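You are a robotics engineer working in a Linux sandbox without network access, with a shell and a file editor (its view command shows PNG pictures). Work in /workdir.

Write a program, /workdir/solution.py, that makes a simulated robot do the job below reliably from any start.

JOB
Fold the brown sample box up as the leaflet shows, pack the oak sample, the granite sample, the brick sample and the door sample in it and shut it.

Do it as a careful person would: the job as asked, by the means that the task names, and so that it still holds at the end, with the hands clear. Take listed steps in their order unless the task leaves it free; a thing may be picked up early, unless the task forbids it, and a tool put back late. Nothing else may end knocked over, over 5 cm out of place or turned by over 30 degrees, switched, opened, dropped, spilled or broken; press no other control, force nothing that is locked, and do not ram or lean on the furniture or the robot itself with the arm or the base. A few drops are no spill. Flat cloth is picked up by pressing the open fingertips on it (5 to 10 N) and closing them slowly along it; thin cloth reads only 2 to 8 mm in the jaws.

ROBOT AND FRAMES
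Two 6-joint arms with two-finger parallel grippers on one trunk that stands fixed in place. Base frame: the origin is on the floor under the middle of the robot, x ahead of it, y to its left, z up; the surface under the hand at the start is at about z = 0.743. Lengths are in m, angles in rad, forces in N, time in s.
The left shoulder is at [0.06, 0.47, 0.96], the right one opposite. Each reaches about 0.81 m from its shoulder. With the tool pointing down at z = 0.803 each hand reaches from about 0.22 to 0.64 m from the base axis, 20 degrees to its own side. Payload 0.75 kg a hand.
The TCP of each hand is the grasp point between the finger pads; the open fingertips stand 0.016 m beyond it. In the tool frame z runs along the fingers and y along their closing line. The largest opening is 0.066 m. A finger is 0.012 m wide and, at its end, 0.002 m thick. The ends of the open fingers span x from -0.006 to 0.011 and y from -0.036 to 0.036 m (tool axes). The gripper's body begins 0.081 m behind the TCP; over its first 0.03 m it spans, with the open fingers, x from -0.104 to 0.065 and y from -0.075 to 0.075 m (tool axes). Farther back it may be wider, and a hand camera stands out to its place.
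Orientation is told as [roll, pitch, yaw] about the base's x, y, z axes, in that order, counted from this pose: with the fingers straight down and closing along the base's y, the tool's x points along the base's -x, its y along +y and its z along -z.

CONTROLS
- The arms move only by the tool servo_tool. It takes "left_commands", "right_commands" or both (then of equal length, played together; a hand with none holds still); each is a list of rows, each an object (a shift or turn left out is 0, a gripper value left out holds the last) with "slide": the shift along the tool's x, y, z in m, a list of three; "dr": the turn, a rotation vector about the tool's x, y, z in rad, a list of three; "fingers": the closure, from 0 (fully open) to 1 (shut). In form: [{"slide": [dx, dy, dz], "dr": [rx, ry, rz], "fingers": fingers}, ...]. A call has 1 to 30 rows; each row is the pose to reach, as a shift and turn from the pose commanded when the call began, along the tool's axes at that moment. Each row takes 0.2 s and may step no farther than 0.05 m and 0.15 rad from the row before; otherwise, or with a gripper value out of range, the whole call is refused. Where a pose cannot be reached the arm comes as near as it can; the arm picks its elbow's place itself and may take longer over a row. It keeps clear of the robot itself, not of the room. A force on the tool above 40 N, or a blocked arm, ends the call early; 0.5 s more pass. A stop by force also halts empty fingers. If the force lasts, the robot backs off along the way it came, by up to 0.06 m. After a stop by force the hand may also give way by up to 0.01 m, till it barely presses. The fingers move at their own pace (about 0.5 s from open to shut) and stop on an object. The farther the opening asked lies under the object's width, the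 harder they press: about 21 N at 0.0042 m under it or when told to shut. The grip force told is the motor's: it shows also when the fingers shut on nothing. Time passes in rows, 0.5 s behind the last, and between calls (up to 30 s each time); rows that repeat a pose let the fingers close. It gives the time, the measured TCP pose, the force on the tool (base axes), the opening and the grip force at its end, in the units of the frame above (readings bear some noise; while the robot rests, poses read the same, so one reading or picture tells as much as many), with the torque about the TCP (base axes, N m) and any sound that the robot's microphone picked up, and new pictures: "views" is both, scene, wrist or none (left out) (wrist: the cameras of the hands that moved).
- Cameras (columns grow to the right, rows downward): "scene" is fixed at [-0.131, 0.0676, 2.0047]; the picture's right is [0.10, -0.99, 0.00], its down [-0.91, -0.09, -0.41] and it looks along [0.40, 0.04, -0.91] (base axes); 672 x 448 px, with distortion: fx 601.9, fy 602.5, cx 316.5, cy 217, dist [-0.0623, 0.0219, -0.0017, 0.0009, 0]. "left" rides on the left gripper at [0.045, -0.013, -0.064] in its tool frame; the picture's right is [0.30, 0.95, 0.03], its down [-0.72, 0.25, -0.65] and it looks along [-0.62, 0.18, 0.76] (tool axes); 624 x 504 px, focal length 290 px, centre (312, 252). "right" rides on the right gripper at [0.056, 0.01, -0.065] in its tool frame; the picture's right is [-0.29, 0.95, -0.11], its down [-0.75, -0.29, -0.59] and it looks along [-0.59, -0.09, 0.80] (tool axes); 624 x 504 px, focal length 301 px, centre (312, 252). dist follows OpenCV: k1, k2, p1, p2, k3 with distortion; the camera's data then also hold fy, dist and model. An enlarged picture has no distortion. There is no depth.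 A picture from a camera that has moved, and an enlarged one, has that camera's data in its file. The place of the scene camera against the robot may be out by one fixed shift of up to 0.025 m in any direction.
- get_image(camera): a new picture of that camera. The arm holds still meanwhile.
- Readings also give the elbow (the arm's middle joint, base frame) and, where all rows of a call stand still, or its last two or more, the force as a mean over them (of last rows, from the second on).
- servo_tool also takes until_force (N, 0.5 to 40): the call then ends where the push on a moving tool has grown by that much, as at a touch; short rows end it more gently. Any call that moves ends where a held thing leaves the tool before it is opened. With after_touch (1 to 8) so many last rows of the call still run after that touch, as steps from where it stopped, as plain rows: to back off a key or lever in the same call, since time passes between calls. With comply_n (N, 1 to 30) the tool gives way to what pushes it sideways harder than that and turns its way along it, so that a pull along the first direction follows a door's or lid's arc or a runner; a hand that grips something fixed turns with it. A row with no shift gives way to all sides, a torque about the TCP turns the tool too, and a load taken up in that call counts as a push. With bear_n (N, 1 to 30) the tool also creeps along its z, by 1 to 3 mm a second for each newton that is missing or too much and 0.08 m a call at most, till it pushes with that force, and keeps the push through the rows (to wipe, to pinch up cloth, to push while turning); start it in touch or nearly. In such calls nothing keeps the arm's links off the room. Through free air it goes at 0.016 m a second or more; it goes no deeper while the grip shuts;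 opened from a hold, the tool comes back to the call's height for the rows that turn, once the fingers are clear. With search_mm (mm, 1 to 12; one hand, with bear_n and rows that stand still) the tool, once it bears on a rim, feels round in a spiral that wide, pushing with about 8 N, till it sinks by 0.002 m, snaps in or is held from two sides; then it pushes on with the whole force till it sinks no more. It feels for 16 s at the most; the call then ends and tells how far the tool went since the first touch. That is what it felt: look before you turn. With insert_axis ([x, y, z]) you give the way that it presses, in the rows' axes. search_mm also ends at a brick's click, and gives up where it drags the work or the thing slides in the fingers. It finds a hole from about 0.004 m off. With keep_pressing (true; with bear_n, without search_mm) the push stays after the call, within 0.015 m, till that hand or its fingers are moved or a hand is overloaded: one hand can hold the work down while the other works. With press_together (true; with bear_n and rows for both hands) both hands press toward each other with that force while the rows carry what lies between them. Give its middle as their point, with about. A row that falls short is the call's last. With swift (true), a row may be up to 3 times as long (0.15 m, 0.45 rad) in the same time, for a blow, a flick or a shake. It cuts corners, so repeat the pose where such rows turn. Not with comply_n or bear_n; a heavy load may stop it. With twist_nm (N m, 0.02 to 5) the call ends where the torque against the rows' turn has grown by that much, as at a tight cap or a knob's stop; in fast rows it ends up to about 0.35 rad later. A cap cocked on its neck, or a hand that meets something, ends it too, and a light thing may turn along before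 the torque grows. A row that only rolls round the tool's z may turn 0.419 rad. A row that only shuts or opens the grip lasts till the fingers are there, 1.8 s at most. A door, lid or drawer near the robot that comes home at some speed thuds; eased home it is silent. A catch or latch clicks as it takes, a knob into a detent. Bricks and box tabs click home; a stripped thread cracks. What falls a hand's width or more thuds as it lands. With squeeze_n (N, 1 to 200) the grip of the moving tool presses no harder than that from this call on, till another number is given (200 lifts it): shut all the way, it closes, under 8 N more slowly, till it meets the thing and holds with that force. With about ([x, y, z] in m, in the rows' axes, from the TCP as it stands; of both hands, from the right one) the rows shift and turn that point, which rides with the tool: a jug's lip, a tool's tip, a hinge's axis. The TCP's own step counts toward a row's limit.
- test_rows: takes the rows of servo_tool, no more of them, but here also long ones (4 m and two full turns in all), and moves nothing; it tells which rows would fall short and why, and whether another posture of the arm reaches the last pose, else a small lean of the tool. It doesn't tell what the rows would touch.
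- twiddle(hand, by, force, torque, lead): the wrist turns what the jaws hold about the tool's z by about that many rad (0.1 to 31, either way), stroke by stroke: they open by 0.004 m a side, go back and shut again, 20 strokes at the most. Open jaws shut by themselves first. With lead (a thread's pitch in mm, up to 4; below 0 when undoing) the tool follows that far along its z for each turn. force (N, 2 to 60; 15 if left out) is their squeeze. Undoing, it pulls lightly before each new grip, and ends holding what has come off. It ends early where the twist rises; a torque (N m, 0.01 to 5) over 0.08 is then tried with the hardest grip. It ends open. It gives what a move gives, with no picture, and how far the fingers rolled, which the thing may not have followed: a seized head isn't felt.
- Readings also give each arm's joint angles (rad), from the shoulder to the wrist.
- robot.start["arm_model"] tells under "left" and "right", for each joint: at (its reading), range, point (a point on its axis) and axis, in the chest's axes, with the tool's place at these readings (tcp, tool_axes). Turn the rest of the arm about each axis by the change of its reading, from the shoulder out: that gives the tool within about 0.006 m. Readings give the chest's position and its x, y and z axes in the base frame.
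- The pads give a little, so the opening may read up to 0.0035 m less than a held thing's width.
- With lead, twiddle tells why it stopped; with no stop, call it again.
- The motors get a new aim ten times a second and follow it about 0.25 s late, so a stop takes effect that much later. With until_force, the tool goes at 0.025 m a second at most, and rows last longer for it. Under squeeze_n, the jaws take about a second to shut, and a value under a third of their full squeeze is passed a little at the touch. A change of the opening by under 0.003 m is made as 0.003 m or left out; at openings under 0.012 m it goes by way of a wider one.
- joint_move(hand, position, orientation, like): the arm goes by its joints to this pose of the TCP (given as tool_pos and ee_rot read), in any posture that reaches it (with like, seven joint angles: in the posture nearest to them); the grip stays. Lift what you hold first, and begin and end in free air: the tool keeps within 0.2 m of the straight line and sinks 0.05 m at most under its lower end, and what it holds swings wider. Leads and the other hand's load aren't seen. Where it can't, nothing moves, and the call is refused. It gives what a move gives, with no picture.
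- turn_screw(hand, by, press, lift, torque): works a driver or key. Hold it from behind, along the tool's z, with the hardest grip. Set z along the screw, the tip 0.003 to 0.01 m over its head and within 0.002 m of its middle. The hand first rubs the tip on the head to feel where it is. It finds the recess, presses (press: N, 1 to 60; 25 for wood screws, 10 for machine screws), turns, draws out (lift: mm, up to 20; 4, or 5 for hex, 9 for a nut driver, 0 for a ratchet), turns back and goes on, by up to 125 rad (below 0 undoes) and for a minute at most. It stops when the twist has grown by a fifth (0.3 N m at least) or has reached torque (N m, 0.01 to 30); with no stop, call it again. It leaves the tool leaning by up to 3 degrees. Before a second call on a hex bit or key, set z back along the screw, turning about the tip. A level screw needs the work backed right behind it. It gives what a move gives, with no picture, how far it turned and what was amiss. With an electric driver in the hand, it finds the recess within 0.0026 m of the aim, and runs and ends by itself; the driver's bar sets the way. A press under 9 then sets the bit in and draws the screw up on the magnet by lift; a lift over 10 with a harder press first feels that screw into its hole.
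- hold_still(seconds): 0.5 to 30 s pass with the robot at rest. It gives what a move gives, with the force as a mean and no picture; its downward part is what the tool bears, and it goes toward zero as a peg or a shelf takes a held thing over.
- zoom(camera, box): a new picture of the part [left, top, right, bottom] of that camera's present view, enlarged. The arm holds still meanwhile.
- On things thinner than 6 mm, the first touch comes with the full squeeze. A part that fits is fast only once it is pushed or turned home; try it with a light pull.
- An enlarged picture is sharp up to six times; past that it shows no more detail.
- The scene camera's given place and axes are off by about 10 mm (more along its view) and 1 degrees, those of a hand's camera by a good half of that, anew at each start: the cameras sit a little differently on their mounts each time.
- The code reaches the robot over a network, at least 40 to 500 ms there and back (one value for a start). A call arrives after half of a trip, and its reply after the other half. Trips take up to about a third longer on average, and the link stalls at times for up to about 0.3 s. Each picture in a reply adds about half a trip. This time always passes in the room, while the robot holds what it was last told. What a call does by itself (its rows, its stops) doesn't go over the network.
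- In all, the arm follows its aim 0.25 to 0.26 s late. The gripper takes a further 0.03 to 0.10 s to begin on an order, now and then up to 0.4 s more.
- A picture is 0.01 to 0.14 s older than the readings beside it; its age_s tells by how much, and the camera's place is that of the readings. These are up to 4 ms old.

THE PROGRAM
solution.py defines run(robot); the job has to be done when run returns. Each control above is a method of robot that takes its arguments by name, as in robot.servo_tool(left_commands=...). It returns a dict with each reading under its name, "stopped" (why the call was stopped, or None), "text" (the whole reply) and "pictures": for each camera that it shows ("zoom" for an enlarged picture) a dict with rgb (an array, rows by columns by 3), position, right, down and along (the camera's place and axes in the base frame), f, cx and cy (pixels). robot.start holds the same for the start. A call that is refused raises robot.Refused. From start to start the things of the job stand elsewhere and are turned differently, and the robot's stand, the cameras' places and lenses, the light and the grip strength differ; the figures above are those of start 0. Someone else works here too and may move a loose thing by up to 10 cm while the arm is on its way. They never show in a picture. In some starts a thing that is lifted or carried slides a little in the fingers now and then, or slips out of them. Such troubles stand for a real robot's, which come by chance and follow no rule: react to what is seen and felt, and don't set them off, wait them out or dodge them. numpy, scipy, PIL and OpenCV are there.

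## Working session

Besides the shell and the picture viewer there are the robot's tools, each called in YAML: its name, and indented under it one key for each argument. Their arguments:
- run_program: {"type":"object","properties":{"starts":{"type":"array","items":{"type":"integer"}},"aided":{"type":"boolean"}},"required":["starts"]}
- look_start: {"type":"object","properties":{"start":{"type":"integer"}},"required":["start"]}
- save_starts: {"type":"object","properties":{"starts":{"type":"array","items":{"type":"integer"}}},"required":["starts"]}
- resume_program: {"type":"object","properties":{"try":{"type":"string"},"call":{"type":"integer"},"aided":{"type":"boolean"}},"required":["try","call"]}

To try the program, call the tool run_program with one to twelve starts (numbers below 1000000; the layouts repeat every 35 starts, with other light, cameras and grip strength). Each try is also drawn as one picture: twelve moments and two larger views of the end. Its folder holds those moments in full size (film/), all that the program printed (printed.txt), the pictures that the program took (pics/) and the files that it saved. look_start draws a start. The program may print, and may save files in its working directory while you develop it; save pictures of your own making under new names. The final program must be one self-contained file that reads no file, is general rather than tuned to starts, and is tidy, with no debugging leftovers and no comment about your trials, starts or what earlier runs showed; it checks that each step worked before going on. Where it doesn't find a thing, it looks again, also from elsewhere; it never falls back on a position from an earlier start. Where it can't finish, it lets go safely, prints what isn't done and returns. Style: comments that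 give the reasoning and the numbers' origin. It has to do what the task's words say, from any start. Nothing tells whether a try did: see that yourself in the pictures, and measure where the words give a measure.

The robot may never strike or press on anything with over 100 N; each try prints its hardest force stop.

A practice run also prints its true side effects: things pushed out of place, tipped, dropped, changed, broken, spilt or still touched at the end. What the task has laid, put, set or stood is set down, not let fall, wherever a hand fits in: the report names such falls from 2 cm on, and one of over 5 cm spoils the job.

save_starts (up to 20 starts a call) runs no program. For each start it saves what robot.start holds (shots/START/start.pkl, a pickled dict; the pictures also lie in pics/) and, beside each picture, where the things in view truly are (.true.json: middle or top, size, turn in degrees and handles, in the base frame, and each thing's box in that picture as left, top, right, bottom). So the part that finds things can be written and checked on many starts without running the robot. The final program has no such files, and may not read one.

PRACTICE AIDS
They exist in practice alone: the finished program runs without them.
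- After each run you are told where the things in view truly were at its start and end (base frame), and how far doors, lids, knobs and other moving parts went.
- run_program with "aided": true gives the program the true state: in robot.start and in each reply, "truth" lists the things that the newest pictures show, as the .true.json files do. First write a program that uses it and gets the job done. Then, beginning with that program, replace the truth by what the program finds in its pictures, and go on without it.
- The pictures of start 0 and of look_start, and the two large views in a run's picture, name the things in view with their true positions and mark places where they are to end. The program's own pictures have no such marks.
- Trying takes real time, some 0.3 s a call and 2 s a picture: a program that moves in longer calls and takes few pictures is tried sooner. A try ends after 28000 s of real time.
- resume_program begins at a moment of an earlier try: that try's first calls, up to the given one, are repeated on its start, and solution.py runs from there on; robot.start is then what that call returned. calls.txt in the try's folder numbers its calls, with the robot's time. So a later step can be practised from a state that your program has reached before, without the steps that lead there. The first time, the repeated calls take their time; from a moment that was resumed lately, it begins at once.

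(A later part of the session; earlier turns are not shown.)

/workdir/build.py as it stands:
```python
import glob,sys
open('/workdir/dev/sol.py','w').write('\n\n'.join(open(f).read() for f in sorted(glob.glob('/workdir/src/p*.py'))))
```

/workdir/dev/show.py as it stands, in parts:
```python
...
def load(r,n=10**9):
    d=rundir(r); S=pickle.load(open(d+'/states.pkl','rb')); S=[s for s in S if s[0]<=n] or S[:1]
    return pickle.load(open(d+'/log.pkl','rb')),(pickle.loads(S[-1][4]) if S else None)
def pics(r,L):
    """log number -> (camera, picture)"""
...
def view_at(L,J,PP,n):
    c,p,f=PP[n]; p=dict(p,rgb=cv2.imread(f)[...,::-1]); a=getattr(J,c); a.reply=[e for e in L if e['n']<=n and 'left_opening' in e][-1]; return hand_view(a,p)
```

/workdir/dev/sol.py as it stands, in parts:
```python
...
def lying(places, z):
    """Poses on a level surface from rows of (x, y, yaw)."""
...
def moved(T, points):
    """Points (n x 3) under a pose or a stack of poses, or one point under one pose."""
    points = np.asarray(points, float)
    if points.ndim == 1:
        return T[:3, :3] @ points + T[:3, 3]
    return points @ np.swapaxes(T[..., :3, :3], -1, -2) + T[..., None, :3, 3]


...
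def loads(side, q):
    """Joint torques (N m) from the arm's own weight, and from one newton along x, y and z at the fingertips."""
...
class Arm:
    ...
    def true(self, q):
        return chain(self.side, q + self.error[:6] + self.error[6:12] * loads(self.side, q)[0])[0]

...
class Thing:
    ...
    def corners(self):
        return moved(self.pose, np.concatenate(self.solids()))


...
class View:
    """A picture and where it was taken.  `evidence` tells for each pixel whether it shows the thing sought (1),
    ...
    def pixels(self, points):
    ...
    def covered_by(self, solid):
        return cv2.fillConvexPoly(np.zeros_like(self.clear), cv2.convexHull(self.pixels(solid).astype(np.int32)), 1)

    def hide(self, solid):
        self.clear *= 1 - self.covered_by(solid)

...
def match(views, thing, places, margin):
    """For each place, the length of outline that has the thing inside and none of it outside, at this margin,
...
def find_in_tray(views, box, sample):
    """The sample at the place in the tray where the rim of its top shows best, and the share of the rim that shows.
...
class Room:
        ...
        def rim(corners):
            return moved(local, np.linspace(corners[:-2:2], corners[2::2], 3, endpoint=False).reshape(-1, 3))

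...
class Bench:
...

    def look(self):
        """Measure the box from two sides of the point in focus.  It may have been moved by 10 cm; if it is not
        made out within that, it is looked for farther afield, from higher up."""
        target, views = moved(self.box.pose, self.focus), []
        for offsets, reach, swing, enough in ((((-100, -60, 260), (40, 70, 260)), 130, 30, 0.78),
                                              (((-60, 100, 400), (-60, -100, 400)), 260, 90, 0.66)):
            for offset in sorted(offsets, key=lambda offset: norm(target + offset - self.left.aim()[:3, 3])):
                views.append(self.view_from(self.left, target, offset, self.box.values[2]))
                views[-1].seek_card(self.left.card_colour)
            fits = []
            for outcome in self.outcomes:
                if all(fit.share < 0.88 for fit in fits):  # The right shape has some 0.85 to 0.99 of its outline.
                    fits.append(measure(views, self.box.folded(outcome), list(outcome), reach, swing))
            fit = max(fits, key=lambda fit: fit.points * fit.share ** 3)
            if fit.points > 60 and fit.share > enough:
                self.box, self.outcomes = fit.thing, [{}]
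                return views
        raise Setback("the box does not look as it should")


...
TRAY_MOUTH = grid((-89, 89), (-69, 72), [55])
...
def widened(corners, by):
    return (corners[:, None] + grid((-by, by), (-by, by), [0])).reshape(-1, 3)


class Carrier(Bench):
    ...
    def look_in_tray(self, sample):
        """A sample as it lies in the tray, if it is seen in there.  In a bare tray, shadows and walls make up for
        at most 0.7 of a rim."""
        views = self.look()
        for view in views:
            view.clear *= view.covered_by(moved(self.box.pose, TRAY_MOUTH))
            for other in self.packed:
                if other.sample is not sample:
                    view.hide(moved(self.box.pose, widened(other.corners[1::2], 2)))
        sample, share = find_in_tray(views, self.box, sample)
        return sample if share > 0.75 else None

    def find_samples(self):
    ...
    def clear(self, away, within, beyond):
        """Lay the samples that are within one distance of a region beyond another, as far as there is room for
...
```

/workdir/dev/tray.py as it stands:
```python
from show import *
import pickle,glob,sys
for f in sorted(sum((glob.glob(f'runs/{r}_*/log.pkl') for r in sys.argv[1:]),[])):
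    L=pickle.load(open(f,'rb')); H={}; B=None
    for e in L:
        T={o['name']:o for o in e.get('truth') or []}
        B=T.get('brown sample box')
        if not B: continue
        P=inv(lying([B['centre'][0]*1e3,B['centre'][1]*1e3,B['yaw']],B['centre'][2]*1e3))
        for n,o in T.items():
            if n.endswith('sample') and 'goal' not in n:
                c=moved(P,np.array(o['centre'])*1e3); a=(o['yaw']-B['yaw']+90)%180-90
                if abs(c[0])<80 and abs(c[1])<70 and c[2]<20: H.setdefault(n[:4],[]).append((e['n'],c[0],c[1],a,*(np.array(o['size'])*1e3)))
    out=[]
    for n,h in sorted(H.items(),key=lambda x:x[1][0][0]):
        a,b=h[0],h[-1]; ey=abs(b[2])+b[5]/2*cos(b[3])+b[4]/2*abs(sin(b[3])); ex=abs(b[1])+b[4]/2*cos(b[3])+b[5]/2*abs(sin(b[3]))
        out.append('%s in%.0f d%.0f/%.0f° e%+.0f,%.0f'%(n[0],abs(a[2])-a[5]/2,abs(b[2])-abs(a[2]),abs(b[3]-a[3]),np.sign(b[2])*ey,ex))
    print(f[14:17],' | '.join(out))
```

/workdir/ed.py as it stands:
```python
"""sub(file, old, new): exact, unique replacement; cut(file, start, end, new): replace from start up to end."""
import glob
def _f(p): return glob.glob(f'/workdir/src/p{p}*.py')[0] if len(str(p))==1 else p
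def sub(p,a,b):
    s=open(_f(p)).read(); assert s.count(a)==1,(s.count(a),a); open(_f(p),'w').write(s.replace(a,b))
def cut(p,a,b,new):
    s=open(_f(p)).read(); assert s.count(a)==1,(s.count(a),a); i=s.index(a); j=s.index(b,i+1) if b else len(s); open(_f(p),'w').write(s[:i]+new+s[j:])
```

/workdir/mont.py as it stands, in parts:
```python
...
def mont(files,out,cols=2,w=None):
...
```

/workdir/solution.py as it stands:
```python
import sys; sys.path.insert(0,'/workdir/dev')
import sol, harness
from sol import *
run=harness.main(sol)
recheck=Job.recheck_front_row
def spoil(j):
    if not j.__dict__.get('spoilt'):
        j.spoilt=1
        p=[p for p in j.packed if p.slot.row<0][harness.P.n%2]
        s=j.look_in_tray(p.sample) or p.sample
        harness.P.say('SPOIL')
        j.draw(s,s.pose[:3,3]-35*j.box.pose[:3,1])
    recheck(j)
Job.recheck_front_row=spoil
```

```bash
cd /workdir && cp tmp/sol_107.py solution.py; for d in runs/113_*; do echo == $d; sed -n '/SPOIL/,$p' $d/log.txt | grep -v "choose\|  look \|is_shut\|slide_to\|real " | cut -c1-90 | awk '{$1="";$2="";printf "%s |",$0}'; echo; done; ./py dev/tray.py 113
```

```text
== runs/113_start321
  SPOIL |  draw [468. 251. 1.] [468.5 216.2 752. ] |  recheck_front_row |  tray [ 46. -37.] 0.92 |  tray [-35. -27.] 1.00 |  shut |  close_lid |  lid_gap -2 |  DONE 397 279 14.0 (d3,-3,-1 t0) l=93/94 |
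== runs/113_start322
  SPOIL |  draw [418. 216. -31.] [399.6 186.3 743.1] |  recheck_front_row |  tray [ 33. -41.] 0.63 |  tray [-41. -27.] 1.00 |  shut |  close_lid |  lid_gap -3 |  DONE 397 278 15.0 (d-3,0,-0 t0) bw=89/88 l=94/94 |
== runs/113_start323
  SPOIL |  draw [400. 192. -1.] [399.5 156.8 741.2] |  recheck_front_row |  tray [ 36. -26.] 1.00 |  tray [-35. -40.] 1.00 |  shut |  close_lid |  lid_gap -2 |  DONE 384 258 14.2 (d-1,4,0 t0) bw=89/88 l=93/94 |
== runs/113_start324
  SPOIL |  draw [405. 187. 8.] [411.6 152.8 739.4] |  recheck_front_row |  tray [ 33. -25.] 1.00 |  tray [-35. -46.] 0.78 |  draw [417. 160. 11.] [409.1 176.3 739.4] |  find_samples |  tray [-42. -30.] 0.71 |  sample [166.7 405.8 -0.6 67.6 44.8 20.5] 11 0.65 False - |  sample [190.5 417.2 89.2 67.7 20.3 45. ] 11 0.65 False - |  sample [166.7 405.8 -0.6 67.6 44.8 20.5] 11 0.44 False - |  sample [190.5 417.2 89.2 67.7 20.3 45. ] 11 0.44 False - |  sample [166.7 405.8 -0.6 67.6 44.8 20.5] 11 0.44 False - |  sample [190.5 417.2 89.2 67.7 20.3 45. ] 11 0.44 False - |  SETBACK in pack a sample was not found |  let_go |  pack 4 |  find_samples |  tray [-30. -38.] 0.77 |  draw [421. 169. 93.] [409. 176.3 739.4] |  find_samples |  tray [-34. -20.] 0.68 |  SETBACK in pack a sample was not found |  let_go |  pack 4 |  find_samples |  tray [-42. -20.] 0.68 |  SETBACK in pack a sample was not found |  let_go |  pack 4 |  find_samples |  tray [-42. -19.] 0.67 |  SETBACK in pack a sample was not found |  let_go |  pack 4 |  find_samples |  tray [-38. -19.] 0.69 |  SETBACK in pack a sample was not found |  let_go |  pack 4 |  find_samples |  tray [-41. -20.] 0.70 |  SETBACK in pack a sample was not found |  FAILED [('run', 98), ('attempt', 2124)] GiveUp(Setback('a sample was not found |
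== runs/113_start325
  SPOIL |  draw [498. 327. 22.] [511.9 295.2 743.6] |  recheck_front_row |  tray [-36. -30.] 1.00 |  tray [ 33. -29.] 1.00 |  shut |  close_lid |  lid_gap -3 |  DONE 398 283 23.4 (d-5,2,0 t0) l=94/94 |
== runs/113_start326
  SPOIL |  draw [460. 203. -24.] [446.2 171.1 735.9] |  recheck_front_row |  tray [ 36. -47.] 0.95 |  draw [451. 177. -25.] [460.3 193.6 735.9] |  find_samples |  tray [ 32. -34.] 0.99 |  recheck_front_row |  tray [-42. -26.] 1.00 |  tray [ 33. -35.] 0.99 |  shut |  close_lid |  lid_gap -2 |  DONE 399 279 14.6 (d-3,5,1 t0) l=93/94 |
== runs/113_start327
  SPOIL |  draw [465. 269. 8.] [470.7 234.3 735.4] |  recheck_front_row |  tray [ 33. -29.] 0.96 |  tray [-35. -25.] 1.00 |  shut |  close_lid |  in_place 0.69 |  lid_gap -3 |  DONE 425 274 9.7 (d-17,4,1 t0) bw=89/88 l=94/94 |
== runs/113_start328
  SPOIL |  draw [439. 214. 16.] [449.8 180.6 747.2] |  recheck_front_row |  tray [ 35. -22.] 0.98 |  tray [-38. -43.] 1.00 |  draw [452. 188. 17.] [442.6 201.2 747.2] |  find_samples |  tray [-45. -30.] 1.00 |  sample [ 618.3 -325.1 28. 68.5 45. 20.5] 16 0.48 False - |  sample [ 610.2 -315.5 28.1 74.4 20.7 45. ] 15 0.45 False - |  sample [ 403.8 -320. 91.4 68. 45. 20.5] 9 0.14 False - |  sample [ 409.6 -307.6 90.3 67.9 24.4 45. ] 27 0.42 False - |  sample [ 596.9 -345.3 57.3 62.8 45.2 20.5] 14 0.48 False - |  sample [ 576.3 -366.7 77.8 67.3 20.4 45. ] 11 0.61 False - |  recheck_front_row |  tray [ 35. -22.] 1.00 |  tray [-46. -30.] 1.00 |  shut |  close_lid |  lid_gap -2 |  DONE 397 278 14.4 (d-1,-4,-1 t0) bw=89/88 |
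== runs/113_start329
  SPOIL |  draw [518. 192. 1.] [518.5 156.8 750.1] |  recheck_front_row |  tray [ 27. -38.] 1.00 |  tray [-47. -24.] 1.00 |  shut |  close_lid |  lid_gap -2 |  DONE 448 257 -16.9 (d-4,-4,0 t0) bw=89/88 |
== runs/113_start330
  SPOIL |  draw [474. 194. -24.] [460.1 162.3 738.8] |  recheck_front_row |  tray [-38. -27.] 1.00 |  tray [ 39. -45.] 0.77 |  draw [467. 171. -24.] [472.5 187.1 738.8] |  find_samples |  tray [ 36. -37.] 1.00 |  recheck_front_row |  tray [-39. -25.] 1.00 |  tray [ 36. -37.] 1.00 |  shut |  close_lid |  lid_gap -2 |  DONE 427 256 5.6 (d5,-5,-0 t0) bw=89/88 |
== runs/113_start331
  SPOIL |  draw [423. 182. 7.] [428.5 147.1 741.4] |  recheck_front_row |  tray [-37. -31.] 1.00 |  tray [ 35. -26.] 1.00 |  shut |  close_lid |  lid_gap -3 |  DONE 384 258 15.4 (d-2,-3,0 t0) bw=89/88 l=94/94 |
== runs/113_start332
  SPOIL |  draw [394. 187. 9.] [399. 151.9 746.8] |  recheck_front_row |  tray [ 37. -25.] 1.00 |  tray [-35. -38.] 1.00 |  shut |  close_lid |  lid_gap -2 |  DONE 383 260 15.7 (d3,3,1 t0) l=93/94 |
321 o in7 d9/1° e-58,78 | d in9 d2/1° e+60,75 | b in6 d-2/0° e-49,70 | g in9 d-0/0° e+57,69
322 b in6 d23/1° e-68,65 | g in9 d0/0° e+51,69 | o in8 d5/2° e+62,81 | d in5 d-1/0° e-50,75
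323 d in9 d3/1° e+63,73 | g in6 d-2/0° e-47,68 | o in4 d12/1° e-61,70 | b in9 d0/0° e+48,64
324 g in11 d0/0° e+57,67 | o in10 d6/2° e+62,81 | b in4 d-0/1° e-46,68 | d in4 d-7/1° e-45,86
325 o in5 d2/1° e-52,70 | g in5 d2/0° e-52,66 | b in10 d0/1° e+52,69 | d in10 d-1/1° e+60,79
326 b in4 d9/1° e-55,65 | g in9 d1/1° e+53,67 | o in9 d4/1° e+60,79 | d in4 d-1/1° e-50,76
327 g in41 d-32/52° e-54,67 | o in6 d8/1° e+60,70 | b in6 d7/1° e+52,69 | d in4 d-2/1° e-50,70
328 g in46 d-38/42° e+55,76 | b in7 d-4/1° e-49,69 | o in8 d10/2° e+67,73 | d in4 d5/0° e-56,79
329 g in9 d2/1° e+54,72 | o in9 d6/0° e+64,74 | b in4 d14/1° e-60,62 | d in4 d-2/0° e-50,80
330 b in6 d-2/1° e-48,73 | d in5 d7/0° e-60,71 | o in9 d-0/1° e+57,75 | g in9 d1/1° e+57,68
331 b in10 d2/1° e+54,71 | g in5 d3/1° e-55,71 | d in5 d-0/0° e-50,68 | o in6 d0/0° e+56,78
332 b in5 d-0/0° e-46,70 | o in5 d12/0° e-62,71 | d in10 d0/0° e+58,72 | g in11 d0/0° e+56,63
```

```bash
cd /workdir && sed -n '/place_tray/,$p' runs/113_start324/log.txt | cut -c1-170 | head -90; grep -n "sample \[" runs/113_start324/log.txt | head -12 | cut -c1-170
```

```text
770 1926s  place_tray 
770 1926s   bring_tray 
770 1926s    choose [440. 220.   8.] 0 1 lee 16
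770 1926s    slide_to [440. 220.   8.]
784 1970s    look 442 219 8.2 (d5,-4,-1 t0) fw=91/90 ls=87/90 n195 0.88 F7
784 1970s    choose [442. 219.   8.] 0 1 lee 15
787 1977s  pack 1
787 1977s   lay_elsewhere [355. -98.  96.] 
787 1977s    take right [355. -98.  96.] [-3.  0.  7.]
795 1995s    took dz -1.0
795 1995s    carry right [350.  -3. 743.]
796 1997s     STOP stopped in row 6 (right hand): the held thing left the tool; the commanded pose is now the measured one
796 1997s     SETBACK in carry stopped in row 6 (right hand): the held thing left the tool; the commanded pose is now the measured 
796 1997s  let_go 
807 2020s  look 442 219 8.2 (d5,-4,-1 t0) n194 0.88 F5
807 2020s  pack 1
807 2020s   find_samples 
818 2055s    sample [353.7 -99.6  94.7  63.9  43.8  20.4] 149 0.96 True grani d[ 2. -1.] -1 size[65. 45. 19.]
818 2055s    sample [ 344.6 -101.1   94.4   60.5   19.9   45. ] 60 0.47 False grani d[-7. -2.] -2 size[65. 45. 19.]
818 2055s    sample [457.5 -82.4  25.   69.5  42.7  20.5] 173 1.00 True oak s d[ 3. -1.] -1 size[69. 44. 23.]
818 2055s    sample [455.2 -82.5  25.1  64.4  37.8  45. ] 129 0.73 False oak s d[ 0. -2.] -1 size[69. 44. 23.]
818 2055s    sample [ 603.3 -148.9   59.8   67.8   44.9   20.3] 130 1.00 True door  d[ 1. -4.] -1 size[69. 47. 17.]
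818 2055s    sample [ 591.8 -143.2   60.    68.2   19.8   45. ] 73 0.59 True door  d[-10.   2.] -1 size[69. 47. 17.]
818 2055s    sample [ 376.1 -217.2   24.    65.5   42.2   20.5] 91 1.00 True brick d[ 0. -1.] -1 size[65. 42. 19.]
818 2055s    sample [ 371.6 -207.6   23.9   61.    20.9   45. ] 59 0.73 True brick d[-4.  8.] -1 size[65. 42. 19.]
819 2059s   lay_elsewhere [ 354. -100.   95.] 
819 2059s    take right [ 354. -100.   95.] [-3.  0.  7.]
826 2072s     SETBACK in take the fingers have not got hold of a sample
826 2072s  let_go 
835 2094s  look 442 220 8.2 (d5,-3,-1 t0) n191 0.87 F6
835 2094s  pack 1
835 2094s   find_samples 
846 2128s    sample [457.8 -82.7  25.   69.5  42.8  20.5] 173 1.00 True oak s d[ 3. -2.] -1 size[69. 44. 23.]
846 2128s    sample [455.6 -82.8  25.1  64.4  37.7  45. ] 131 0.74 False oak s d[ 1. -2.] -1 size[69. 44. 23.]
846 2128s    sample [336.1 -33.7  97.   62.5  44.5  20.4] 124 0.93 True grani d[ 2. -1.] -1 size[65. 45. 19.]
846 2128s    sample [328.3 -37.8  96.8  57.1  24.4  45. ] 49 0.47 False grani d[-6. -5.] -1 size[65. 45. 19.]
846 2128s    sample [ 603.4 -149.2   59.8   67.8   44.8   20.3] 130 1.00 True door  d[ 1. -4.] -1 size[69. 47. 17.]
846 2128s    sample [ 592.1 -143.3   59.9   68.6   19.8   45. ] 74 0.58 True door  d[-10.   2.] -1 size[69. 47. 17.]
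846 2128s    sample [ 376.4 -217.6   24.1   65.6   42.3   20.5] 90 1.00 True brick d[ 0. -2.] -1 size[65. 42. 19.]
846 2128s    sample [ 372.3 -209.    24.    61.1   23.3   45. ] 61 0.74 True brick d[-4.  7.] -1 size[65. 42. 19.]
847 2133s   lay_in_tray [336. -34.  97.] [3. 0. 7.]
847 2133s    take left [336. -34.  97.] [3. 0. 7.]
855 2150s    took dz -1.8
855 2150s    carry left [479. 257. 746.]
870 2179s    look 443 221 9.2 (d5,-4,-1 t0) rbe=90/84 n187 0.87 F6
870 2179s    tray [33. 33.] 0.96
870 2179s  pack 2
870 2179s   lay_elsewhere [458. -83.  25.] 
870 2179s    take right [458. -83.  25.] [-3.  0.  7.]
880 2206s    took dz -3.5
880 2206s    carry right [347.  -1. 743.]
885 2216s   lay_in_tray [350.   0.  30.] [-3.  0.  7.]
885 2216s    take left [350.   0.  30.] [-3.  0.  7.]
896 2246s    took dz -0.0
896 2246s    carry left [401. 246. 746.]
905 2274s    look 443 222 9.1 (d6,-3,-1 t0) lbe=91/86 n195 0.89 F20
905 2274s    tray [-45.  33.] 0.94
905 2274s  pack 3
905 2274s   lay_elsewhere [ 376. -218.   24.] 
905 2274s    take right [ 376. -218.   24.] [3. 0. 7.]
913 2289s    took dz -0.7
913 2289s    carry right [353.   1. 743.]
924 2306s   lay_in_tray [350.   0.  30.] [-3.  0.  7.]
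924 2306s    take left [350.   0.  30.] [-3.  0.  7.]
939 2332s    took dz -0.8
939 2332s    carry left [481. 201. 746.]
948 2359s    look 443 221 9.2 (d6,-4,-1 t0) n192 0.85 F7
948 2359s    tray [ 34. -26.] 1.00
948 2359s  pack 4
948 2359s   lay_elsewhere [ 603. -149.   60.] 
948 2359s    take right [ 603. -149.   60.] [-1.  0.  6.]
956 2377s    took dz 0.2
956 2377s    carry right [410.  39. 742.]
961 2388s   lay_in_tray [410.  40.  90.] [3. 0. 7.]
961 2388s    take left [410.  40.  90.] [3. 0. 7.]
970 2410s    took dz -3.6
970 2410s    carry left [405. 186. 746.]
981 2448s    look 443 218 10.4 (d6,-4,-1 t0) n186 0.85 F8
981 2448s    tray [-31. -35.] 0.73
985 2456s   look 443 218 10.3 (d6,-4,-1 t0) n195 0.87 F3
985 2456s   tray [-42. -24.] 0.75
985 2456s   SPOIL
985 2456s   draw [405. 187.   8.] [411.6 152.8 739.4]
990 2473s   recheck_front_row 
994 2482s    look 443 211 11.0 (d5,-4,-0 t0) n185 0.85 F21
994 2482s    tray [ 33. -25.] 1.00
998 2490s    look 443 211 10.9 (d5,-4,-0 t0) n191 0.88 F6
998 2490s    tray [-35. -46.] 0.78
998 2490s   draw [417. 160.  11.] [409.1 176.3 739.4]
1003 2504s   find_samples 
6:78 218s     sample [355.  -97.9  95.7  64.   43.7  20.5] 146 0.94 True grani d[ 2. -1.] -1 size[65. 45. 19.]
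7:78 218s     sample [362.6 -96.5  95.6  60.   22.8  45. ] 74 0.57 True grani d[10.  0.] -1 size[65. 45. 19.]
8:78 218s     sample [457.7 -82.4  25.   69.6  42.8  20.5] 173 1.00 True oak s d[ 3. -1.] -1 size[69. 44. 23.]
9:78 218s     sample [452.1 -84.8  25.6  56.3  37.7  44.9] 141 0.86 False oak s d[-3. -4.] -0 size[69. 44. 23.]
10:78 218s     sample [ 603.5 -148.8   59.8   67.8   44.8   20.3] 130 1.00 True door  d[ 1. -4.] -1 size[69. 47. 17.]
11:78 218s     sample [ 591.9 -143.4   59.8   67.7   19.8   45. ] 76 0.62 True door  d[-10.   2.] -1 size[69. 47. 17.]
12:78 218s     sample [ 376.3 -217.4   24.    65.7   42.4   20.5] 90 1.00 True brick d[ 0. -1.] -1 size[65. 42. 19.]
13:78 218s     sample [ 372.3 -208.8   23.9   61.2   23.3   45. ] 57 0.73 True brick d[-4.  7.] -1 size[65. 42. 19.]
154:818 2055s    sample [353.7 -99.6  94.7  63.9  43.8  20.4] 149 0.96 True grani d[ 2. -1.] -1 size[65. 45. 19.]
155:818 2055s    sample [ 344.6 -101.1   94.4   60.5   19.9   45. ] 60 0.47 False grani d[-7. -2.] -2 size[65. 45. 19.]
156:818 2055s    sample [457.5 -82.4  25.   69.5  42.7  20.5] 173 1.00 True oak s d[ 3. -1.] -1 size[69. 44. 23.]
157:818 2055s    sample [455.2 -82.5  25.1  64.4  37.8  45. ] 129 0.73 False oak s d[ 0. -2.] -1 size[69. 44. 23.]
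```

View /workdir/runs/113_start324/film.png

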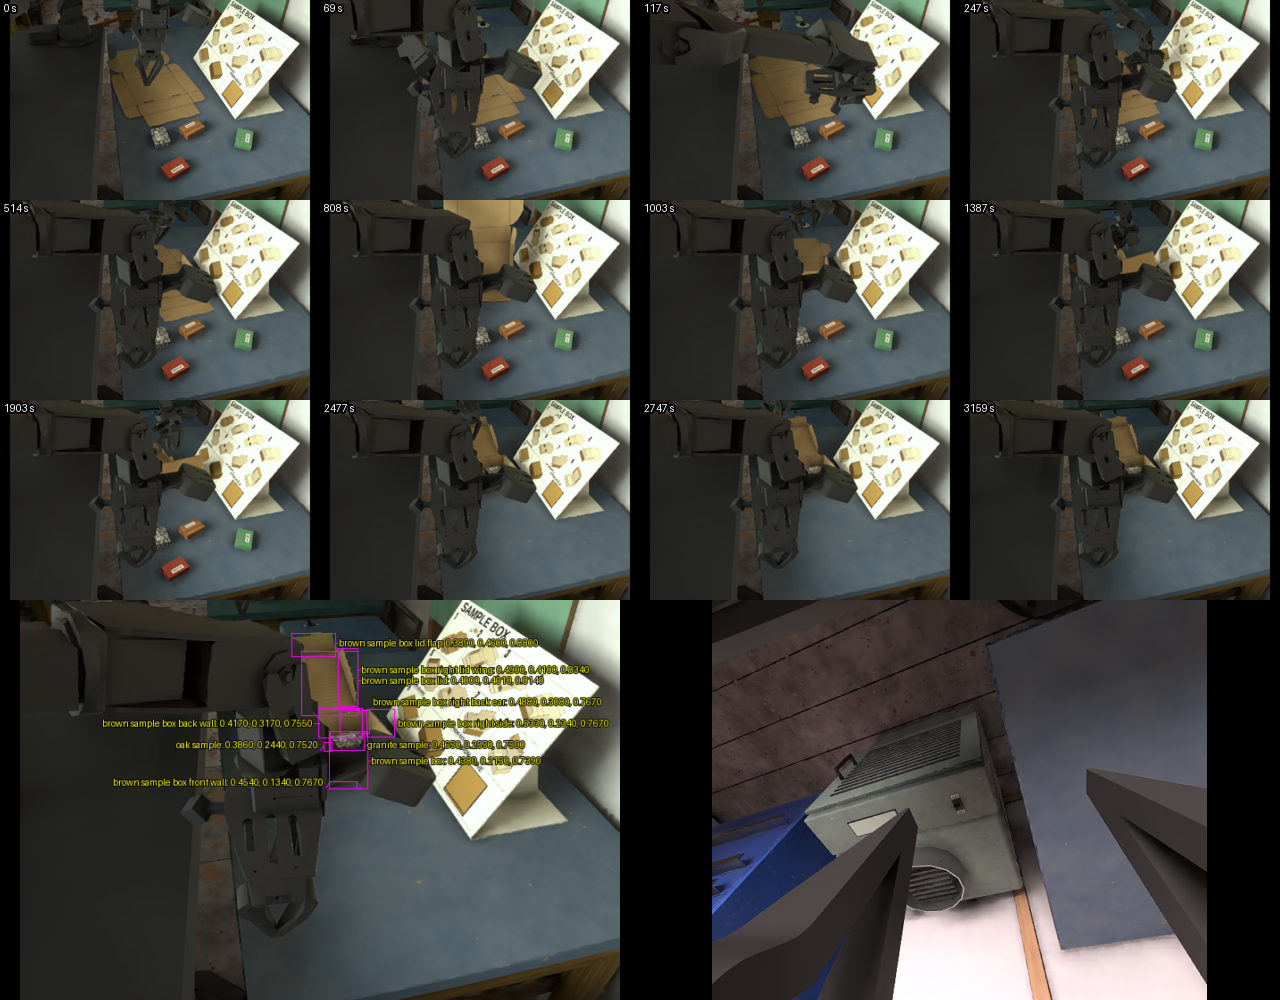

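```bash
cd /workdir && sed -n 30,60p dev/show.py; ls runs/113_start324/pics | awk -F_ '$1>=975 && $1<=1010' | tr '\n' ' '; sed -n '/^class View/,/^class Outline/p' src/p4_vision.py; ls dev
```

```text
    out={}
    for c,fs in J.items():
        fs.sort(key=lambda f:int(f.split('/')[-1].split('_')[0])); es=[e for e in L if c in e['pictures']]
        for e,f in zip(es[::-1],fs[::-1]) if len(fs)>=len(es) else zip(es,fs): out[e['n']]=(c,e['pictures'][c],f)
    return out
def view_at(L,J,PP,n):
    c,p,f=PP[n]; p=dict(p,rgb=cv2.imread(f)[...,::-1]); a=getattr(J,c); a.reply=[e for e in L if e['n']<=n and 'left_opening' in e][-1]; return hand_view(a,p)
978_right.json 978_right.png 998_left.json 998_left.png class View:
    """A picture and where it was taken.  `evidence` tells for each pixel whether it shows the thing sought (1),
    something else (-1) or nothing of use (0)."""

    def __init__(self, picture, eye):
        self.lens = {key: value for key, value in picture.items() if key != "rgb"}
        self.eye = eye
        # The added 6 grey levels keep the colour of nearly black pixels from being noise.
        self.rgb = cv2.GaussianBlur(np.asarray(picture["rgb"], np.float32), (0, 0), 0.7) + 6
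        self.clear = np.pad(np.ones(np.subtract(self.rgb.shape[:2], 4), np.float32), 2)
        self.evidence = np.zeros_like(self.clear)

    def pixels(self, points):
        P = (points - self.eye[:3, 3]) @ self.eye[:3, :3]
        x, y = (P[..., k] / np.maximum(P[..., 2], 3) for k in (0, 1))
        if self.lens.get("dist") is not None:
            k1, k2, p1, p2, k3 = self.lens["dist"]
            r = np.minimum(x * x + y * y, 2)
            gain = 1 + r * (k1 + r * (k2 + r * k3))
            x, y = x * gain + 2 * p1 * x * y + p2 * (r + 2 * x * x), y * gain + p1 * (r + 2 * y * y) + 2 * p2 * x * y
        f = self.lens["f"]
        return np.stack([self.lens["cx"] + f * x, self.lens["cy"] + self.lens.get("fy", f) * y], -1) - 0.5

    def value(self, image, points):
        """An image's values where the points show; its border stands for everything beyond it."""
        uv = np.clip(self.pixels(points) + 0.5, 0, np.array(image.shape[1::-1]) - 1).astype(int)
        return image[uv[..., 1], uv[..., 0]]

    def covered_by(self, solid):
        return cv2.fillConvexPoly(np.zeros_like(self.clear), cv2.convexHull(self.pixels(solid).astype(np.int32)), 1)

    def hide(self, solid):
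        self.clear *= 1 - self.covered_by(solid)

    def rays(self):
        """The direction in which each pixel looks, distortion aside."""
        rows, columns = np.indices(self.clear.shape) + 0.5
        return np.dstack([columns - self.lens["cx"], rows - self.lens["cy"],
                          np.full(rows.shape, self.lens["f"])]) @ self.eye[:3, :3].T

    def hide_platform(self):
        rays = self.rays()
        for height in (PLATFORM_TOP, PLATFORM_UNDER):
            reach = (height - self.eye[2, 3]) / np.minimum(rays[..., 2], -1e-3)
            self.clear[self.eye[0, 3] + reach * rays[..., 0] < PLATFORM_FRONT + 8] = 0  # The camera's error.

    def colours_round(self, box):
        """The colours of the card and of the table: the warmest and the coldest that are common near the box."""
        around = moved(box.pose, grid(range(-180, 181, 10), range(-220, 341, 10), [CARD]))
        around = around[self.value(self.clear, around) > 0]
        if len(around) < 100:
            raise Setback("the box is out of sight")
        colours = self.value(self.rgb, around)[np.argsort(self.value(warmth(self.rgb), around))]
        return [np.median(colours[int(a * len(colours)):int(b * len(colours))], 0)
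                for a, b in ((0.8, 0.9), (0.02, 0.1))]

    def seek_card(self, card):
        """Card is told by its warmth, which floor, paper and table lack by 0.1 to 0.3.  In shade, where it is lit by
        other card, it is warmer still, by 0.035 at half the light; that sets it off from the dark, reddish floor."""
        expected = warmth(card) + 0.035 * np.clip(np.log2(card.sum() / self.rgb.sum(-1)), 0, 1)
        self.evidence = np.clip((warmth(self.rgb) - expected + 0.085) / 0.05, -1, 1) * self.clear

    def seek_samples(self, table, z):
        """Against the table's colour, oak and brick are 0.9 or more redder and the door 0.3 greener, in logarithms
        of the channels' ratios.  The granite is only 0.3 redder, hardly more than a shadow, but it has speckles
        under 6 mm wide all over.  They are lighter by 0.1 to 0.3, where the camera's grain makes 0.03 at most."""
        def closed(image, mm):
            size = 2 * int(mm * self.lens["f"] / (self.eye[2, 3] - z) / 2) + 1
            return cv2.morphologyEx(image.astype(np.float32), cv2.MORPH_CLOSE,
                                    cv2.getStructuringElement(cv2.MORPH_ELLIPSE, (size, size)))

        tint, light = np.log(self.rgb / table), np.log(self.rgb.sum(-1) + 120)  # The 120 tame the grain in shadow.
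        red, green = tint @ (1, 0, -1), tint @ (-0.5, 1, -0.5)
        speckles = light + closed(-light, 6)
        speckled = -closed(-closed(speckles * self.clear, 12), 12)  # Single specks and lines drop out.
        unlike = np.maximum.reduce([red / 0.6, green / 0.18, speckled / 0.08 + np.minimum(red, 0.4) / 0.75])
        self.evidence = np.clip(2.5 * (closed(unlike * self.clear, 12) - 1), -1, 1) * self.clear


class Outline:
__pycache__
bot0.py
bot1.py
box.py
c.py
cmp.py
cmp2.py
d.py
d2.py
dry.py
ends.py
f.py
fake.py
harness.py
kin.py
l.py
leaf.py
m.py
map.py
me.py
pk.py
plan.py
prep.py
prim.py
pry.py
r.py
replay.py
sdata.py
show.py
sol.py
svar.py
syn.py
t.py
tip.py
tipd.py
tray.py
vis0.py
why.py
wrap.py
```

```bash
cd /workdir && ls runs/113_start324/pics/*.png | wc -l; ls runs/113_start324/pics/ | grep png | sort -n | tail -75 | tr '\n' ' '; cat dev/replay.py; cat mont.py | head -20
```

```text
250
1093_right.png 1096_right.png 1101_left.png 1103_left.png 1105_left.png 1110_left.png 1113_left.png 1115_left.png 1117_left.png 1122_right.png 1125_right.png 1128_right.png 1138_left.png 1140_left.png 1145_right.png 1148_right.png 1151_right.png 1154_right.png 1156_right.png 1159_right.png 1165_left.png 1167_left.png 1169_left.png 1174_left.png 1176_left.png 1178_left.png 1180_left.png 1185_right.png 1188_right.png 1191_right.png 1194_right.png 1196_right.png 1199_right.png 1204_left.png 1206_left.png 1208_left.png 1213_left.png 1215_left.png 1217_left.png 1219_left.png 1224_right.png 1228_right.png 1231_right.png 1234_right.png 1236_right.png 1239_right.png 1244_left.png 1246_left.png 1248_left.png 1253_left.png 1255_left.png 1257_left.png 1259_left.png 1264_right.png 1267_right.png 1270_right.png 1273_right.png 1275_right.png 1278_right.png 1283_left.png 1285_left.png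 1288_left.png 1293_left.png 1295_left.png 1297_left.png 1299_left.png 1304_right.png 1307_right.png 1310_right.png 1313_right.png 1315_right.png 1318_right.png 1323_left.png 1325_left.png 1327_left.png from show import *
def picture(d,f):
    p=json.load(open(f'{d}/pics/{f}.json')); p['rgb']=cv2.imread(f'{d}/pics/{f}.png')[...,::-1]; return p
def names(d): return sorted((f.split('/')[-1][:-4] for f in glob.glob(d+'/pics/*.png')),key=lambda s:int(s.split('_')[0]))
def setup(run,start):
    d=rundir(run); S,B,T=shot(start)
    R=SimpleNamespace(start=S); A={s:Arm(R,s) for s in ('left','right')}
    si=[]; box=B
    for f in [f for f in names(d) if not f.startswith('000') and 'scene' not in f][:19]:
        a=A[f.split('_')[1]]; s=sighting_of(box,a,hand_view(a,picture(d,f)))
        if s: si.append(s); box=calibrate(list(dict.fromkeys(s.arm for s in si)),si,[],box)
        else: print('no sighting',f)
    for s in si: s.view.eye=s.arm.camera(s.q)
    for a in A.values(): a.card_colour,a.table_colour=np.median([s.view.colours_round(box) for s in si if s.arm is a],0)
    return d,A,box,B
import sys, cv2, numpy as np
def mont(files,out,cols=2,w=None):
    ims=[cv2.imread(f) if isinstance(f,str) else f for f in files]
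    W=w or max(i.shape[1] for i in ims)
    ims=[cv2.resize(i,(W,int(i.shape[0]*W/i.shape[1])),interpolation=cv2.INTER_AREA) for i in ims]
    H=max(i.shape[0] for i in ims)
    o=[]
    for i,f in zip(ims,files):
        c=np.zeros((H,W,3),np.uint8); c[:i.shape[0]]=i
        if isinstance(f,str): cv2.putText(c,f.split('/')[-1][:-4],(3,14),0,0.5,(0,255,255),1)
        o.append(c)
    while len(o)%cols: o.append(np.zeros((H,W,3),np.uint8))
    cv2.imwrite(out,np.vstack([np.hstack(o[k:k+cols]) for k in range(0,len(o),cols)]))
if __name__=='__main__':
    mont(sys.argv[4:],sys.argv[1],int(sys.argv[2]),int(sys.argv[3]))
```

```bash
cd /workdir && cat > dev/tdata.py <<'E'
from show import *
import re
from multiprocessing import Pool
class R:
    class Refused(Exception): pass
harness.P=R()
def one(r):
    out=[]; L=pickle.load(open(f'runs/{r}/log.pkl','rb')); S=pickle.load(open(f'runs/{r}/states.pkl','rb')); PP=pics(r,L)
    for l in open(f'runs/{r}/log.txt'):
        m=re.match(r'(\d+) \d+s +tray \[(.*)\] (.*)',l)
        if not m: continue
        n=int(m[1]); J=pickle.loads([s for s in S if s[0]==n][0][4]); ns=sorted(k for k in PP if k<=n and PP[k][0]=='left')[-2:]
        T={}
        for e in L:
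            if e['n']<=n:
                for o in e.get('truth') or []: T[o['name']]=o
        B=T['brown sample box']; Q=inv(lying([B['centre'][0]*1e3,B['centre'][1]*1e3,B['yaw']],B['centre'][2]*1e3)); true={}
        for k,o in T.items():
            if k.endswith('sample') and 'goal' not in k:
                c=moved(Q,np.array(o['centre'])*1e3)
                if abs(c[0])<80 and abs(c[1])<70: true[k[:4]]=np.r_[c[:2],(o['yaw']-B['yaw']+90)%180-90,np.array(o['size'])*1e3]
        out.append(dict(r=r,n=n,box=J.box,true=true,seen=np.array(m[2].split(),float),share=float(m[3]),views=[(PP[k][2],PP[k][1],v.eye,np.packbits(v.clear>0)) for k in ns for v in [view_at(L,J,PP,k)]]))
    return out
if __name__=='__main__':
    D=sum(Pool(6).map(one,sorted(x.split('/')[-1] for x in glob.glob('runs/113_*')+glob.glob('runs/106_*'))),[])
    pickle.dump(D,open('tmp/tdata.pkl','wb')); print(len(D))
    for d in D:
        e=min([(norm(v[:2]-d['seen']),k) for k,v in d['true'].items()] or [(99,'')])
        if e[0]>3.5 or d['share']<.88: print(d['r'],d['n'],d['seen'],d['share'],e[1],(d['seen']-d['true'][e[1]][:2]) if e[1] else '',len(d['true']))
E
nproc; ./py dev/tdata.py; cat > dev/d.py <<'E'
from show import *
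D=pickle.load(open('tmp/tdata.pkl','rb'))
def views(d):
    o=[]
    for f,p,eye,c in d['views']:
        v=View(dict(p,rgb=cv2.imread(f)[...,::-1]),eye); v.clear=np.unpackbits(c)[:v.clear.size].reshape(v.clear.shape).astype(np.float32); o.append(v)
    return o
ims=[]
for d in D:
    if (d['r'][-3:],d['n']) in (('324',981),('324',998)) or d['r'][-3:]=='322' and d['share']<.7:
        for v in views(d):
            u=v.pixels(moved(d['box'].pose,20*Z)).astype(int); im=(255*(v.rgb[...,::-1]/255)**.55).clip(0,255).astype(np.uint8); im[v.clear==0]//=2
            im=np.pad(im,((200,200),(200,200),(0,0)))[u[1]+40:u[1]+360,u[0]+40:u[0]+360]; ims.append(cv2.resize(im,None,fx=1.3,fy=1.3))
mont(ims[::2]+ims[1::2],'tmp/o.png',len(ims)//2)
E
./py dev/d.py
```

```text
2
150
106_start316 1023 [35. 26.] 0.79 bric [-0.5 -2.4] 2
106_start319 880 [ 45. -21.] 0.47 bric [  8.5 -43.3] 1
113_start321 955 [ 71. -29.] 0.34 oak  [29.5 -1. ] 2
113_start321 990 [-61.  39.] 0.44 door [-21.6   4.3] 2
113_start322 903 [ 33. -41.] 0.63 bric [-2.2  7.7] 4
113_start324 981 [-31. -35.] 0.73 door [10.6 -9.5] 4
113_start324 985 [-42. -24.] 0.75 door [-0.4  1.5] 4
113_start324 998 [-35. -46.] 0.78 door [-1.1  2.4] 4
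113_start324 1007 [-42. -30.] 0.71 door [-0.   2.6] 4
113_start324 1046 [-30. -38.] 0.77 door [12.  -5.4] 4
113_start324 1069 [-34. -20.] 0.68 door [16.9  0.7] 4
113_start324 1108 [-42. -20.] 0.68 door [8.9 0.7] 4
113_start324 1147 [-42. -19.] 0.67 door [8.9 1.7] 4
113_start324 1186 [-38. -19.] 0.69 door [12.9  1.7] 4
113_start324 1225 [-41. -20.] 0.7 door [9.9 0.7] 4
113_start328 829 [-42. -22.] 1.0 door [1.1 3.9] 4
113_start328 838 [ 35. -22.] 0.98 bric [0.5 3.6] 4
113_start328 842 [-38. -43.] 1.0 door [-0.5  4.4] 4
113_start328 869 [ 35. -22.] 1.0 bric [0.5 3.6] 4
113_start330 876 [ 39. -45.] 0.77 door [-2.2  3.1] 4
```

View /workdir/tmp/o.png

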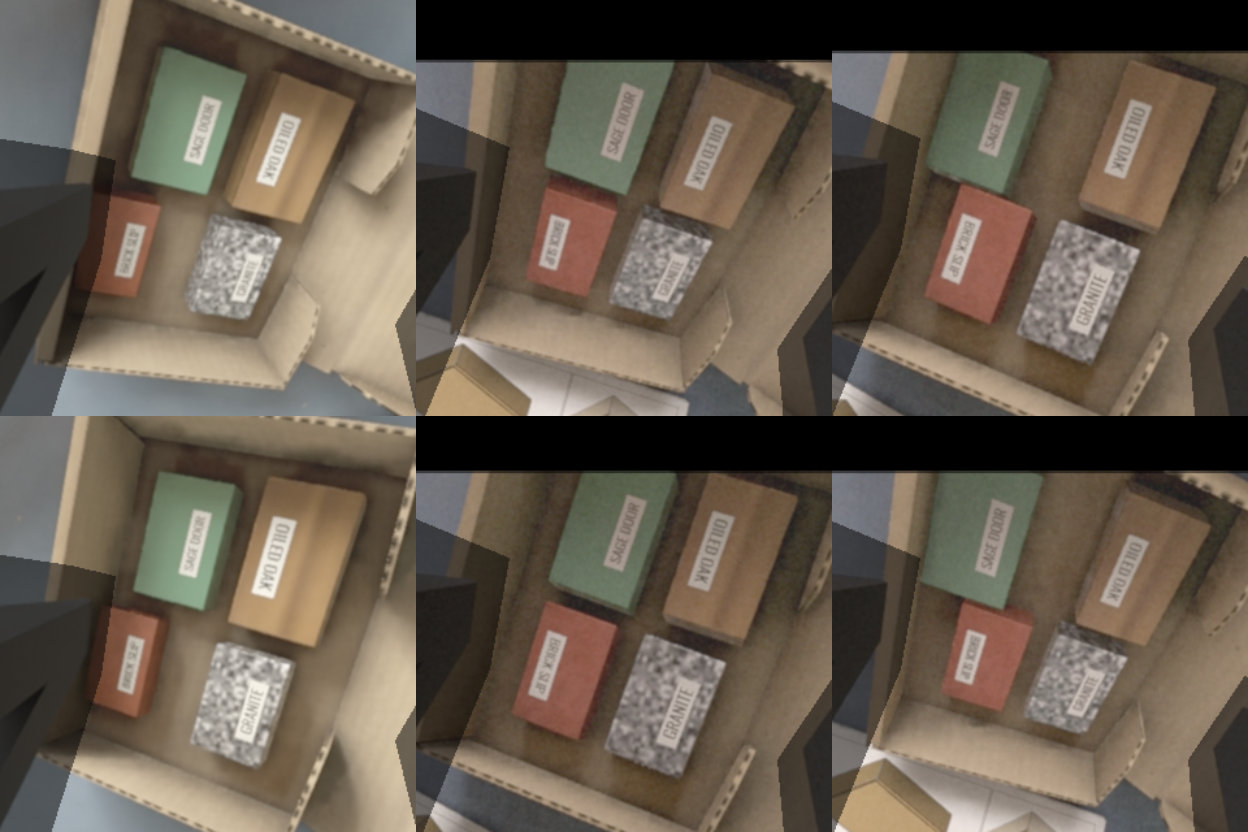

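```bash
cd /workdir && cat > tmp/e.py <<'E'
from ed import *
sub(8,'''        at most 0.7 of a rim."""
        views = self.look()
        for view in views:
            view.clear *= view.covered_by(moved(self.box.pose, TRAY_MOUTH))
            for other in self.packed:
                if other.sample is not sample:
                    view.hide(moved(self.box.pose, widened(other.corners[1::2], 2)))
        sample, share = find_in_tray(views, self.box, sample)
        return sample if share > 0.75 else None
''','''        at most 0.7 of a rim.  Where part of the rim is missing, a finger or the picture's edge may have cut it
        off, so the hand then looks toward either end of the tray too."""
        finds = []
        for aside in (0, -50, 50):
            views = self.look(aside)
            for view in views:
                view.clear *= view.covered_by(moved(self.box.pose, TRAY_MOUTH))
                for other in self.packed:
                    if other.sample is not sample:
                        view.hide(moved(self.box.pose, widened(other.corners[1::2], 2)))
            seen, share = find_in_tray(views, self.box, sample)
            if share > 0.87:
                return seen
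            finds.append((share, seen, self.box))
        share, seen, self.box = max(finds, key=lambda find: find[0])
        return seen if share > 0.75 else None
''')
sub(7,'''    def look(self):
        """Measure the box from two sides of the point in focus.  It may have been moved by 10 cm; if it is not
        made out within that, it is looked for farther afield, from higher up."""
        target, views = moved(self.box.pose, self.focus), []
''','''    def look(self, aside=0):
        """Measure the box from two sides of the point in focus, or of one aside from it.  The box may have been
        moved by 10 cm; if it is not made out within that, it is looked for farther afield, from higher up."""
        target, views = moved(self.box.pose, self.focus + aside * X), []
''')
E
PYTHONPATH=. python3 tmp/e.py && python3 build.py && awk 'length>120' dev/sol.py | wc -l; python3 -m pyflakes dev/sol.py 2>&1 | head; for s in 321 323 327 329; do grep -B3 -A3 "STOP.*force" runs/113_start$s/log.txt | cut -c1-150; echo; done; grep -n "look\b" runs/113_start324/calls.txt | head -3; sed -n 1025,1034p runs/113_start324/calls.txt | cut -c1-100
```

```text
0
python3.13: No module named pyflakes
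80 223s    slide_to [380.  240.   11.7]
95 248s    look 385 224 13.0 (d1,-3,-1 t0) n195 0.99 F21
95 248s    choose [385. 224.  13.] 0 1 lee 14
111 273s    STOP stopped in row 1 (left hand): the force on the tool passed its limit at 40 N (the readings are from after the 
111 273s    SETBACK in bear stopped in row 1 (left hand): the force on the tool passed its limit at 40 N (the readings are from 
111 273s  let_go 
119 289s  look 373 223 12.0 (d1,-3,-1 t0) rs=4/4 n199 0.99 F28
--
214 491s   look 425 222 15.9 (d2,-1,-1 t0) ls=4/4 rbe=-11/-10 n519 0.96 F29
214 491s   pry_up near side
214 491s    choose [425. 222.  16.] 0 1 lee 16
231 521s    STOP stopped in row 1 (left hand): the force on the tool passed its limit at 42 N (the readings are from after the 
231 521s    SETBACK in bear stopped in row 1 (left hand): the force on the tool passed its limit at 42 N (the readings are from 
231 521s  let_go 
239 538s  look 434 224 16.2 (d2,-1,-1 t0) n501 0.92 F34

212 509s   look 432 224 -8.0 (d-1,7,0 t0) ls=18/18 n496 0.94 F31
212 509s   bend near side 146.7
212 509s    choose [432. 224.  -8.] -16 1 lee 13
220 531s    STOP stopped in row 9 (left hand): the force on the tool passed its limit at 40 N (the readings are from after the 
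220 531s    SETBACK in bend stopped in row 9 (left hand): the force on the tool passed its limit at 40 N (the readings are from 
220 531s  let_go 
227 547s  look 439 222 -6.9 (d-1,7,0 t0) ls=21/21 n491 0.93 F16

707 1846s    slide_to [470. 160.  16.]
718 1877s    look 467 164 15.8 (d1,-6,1 t33) b=29 wt=64/82 iw=102/98 n320 0.92 F6
718 1877s    choose [467. 164.  16.] 0 1 lee 21
723 1894s    STOP stopped in row 8 (left hand): the force on the tool passed its limit at 40 N (the readings are from after the 
723 1894s    SETBACK in bend stopped in row 8 (left hand): the force on the tool passed its limit at 40 N (the readings are from 
723 1894s  let_go 
730 1912s  look 467 164 16.1 (d2,-7,1 t34) n327 0.92 F5

416 990s    STOP stopped in row 6 (left hand): the held thing left the tool; the commanded pose is now the measured one
418 993s    STOP stopped in row 6 (left hand): the held thing left the tool; the commanded pose is now the measured one
433 1018s    ! heard: click, click
434 1020s    STOP stopped in row 2 (left hand): the force on the tool passed its limit at 40 N (the readings are from after the 
434 1020s    SETBACK in roll_front stopped in row 2 (left hand): the force on the tool passed its limit at 40 N (the readings are from 
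434 1020s  let_go 
441 1034s  look 450 275 -16.6 (d-9,0,0 t0) fw=88/90 wt=88/79 iw=100/100 rs=88/89 ls=89/89 rfe=85/90 lfe=85/90 n338 0.95 F28

1025 2572.2 s servo_tool
1026 2572.4 s get_image
1027 2576.0 s servo_tool
1028 2576.9 s servo_tool
1029 2577.7 s joint_move
1030 2581.6 s servo_tool
1031 2581.7 s get_image
1032 2586.7 s servo_tool
1033 2586.8 s get_image
1034 2593.6 s servo_tool
```

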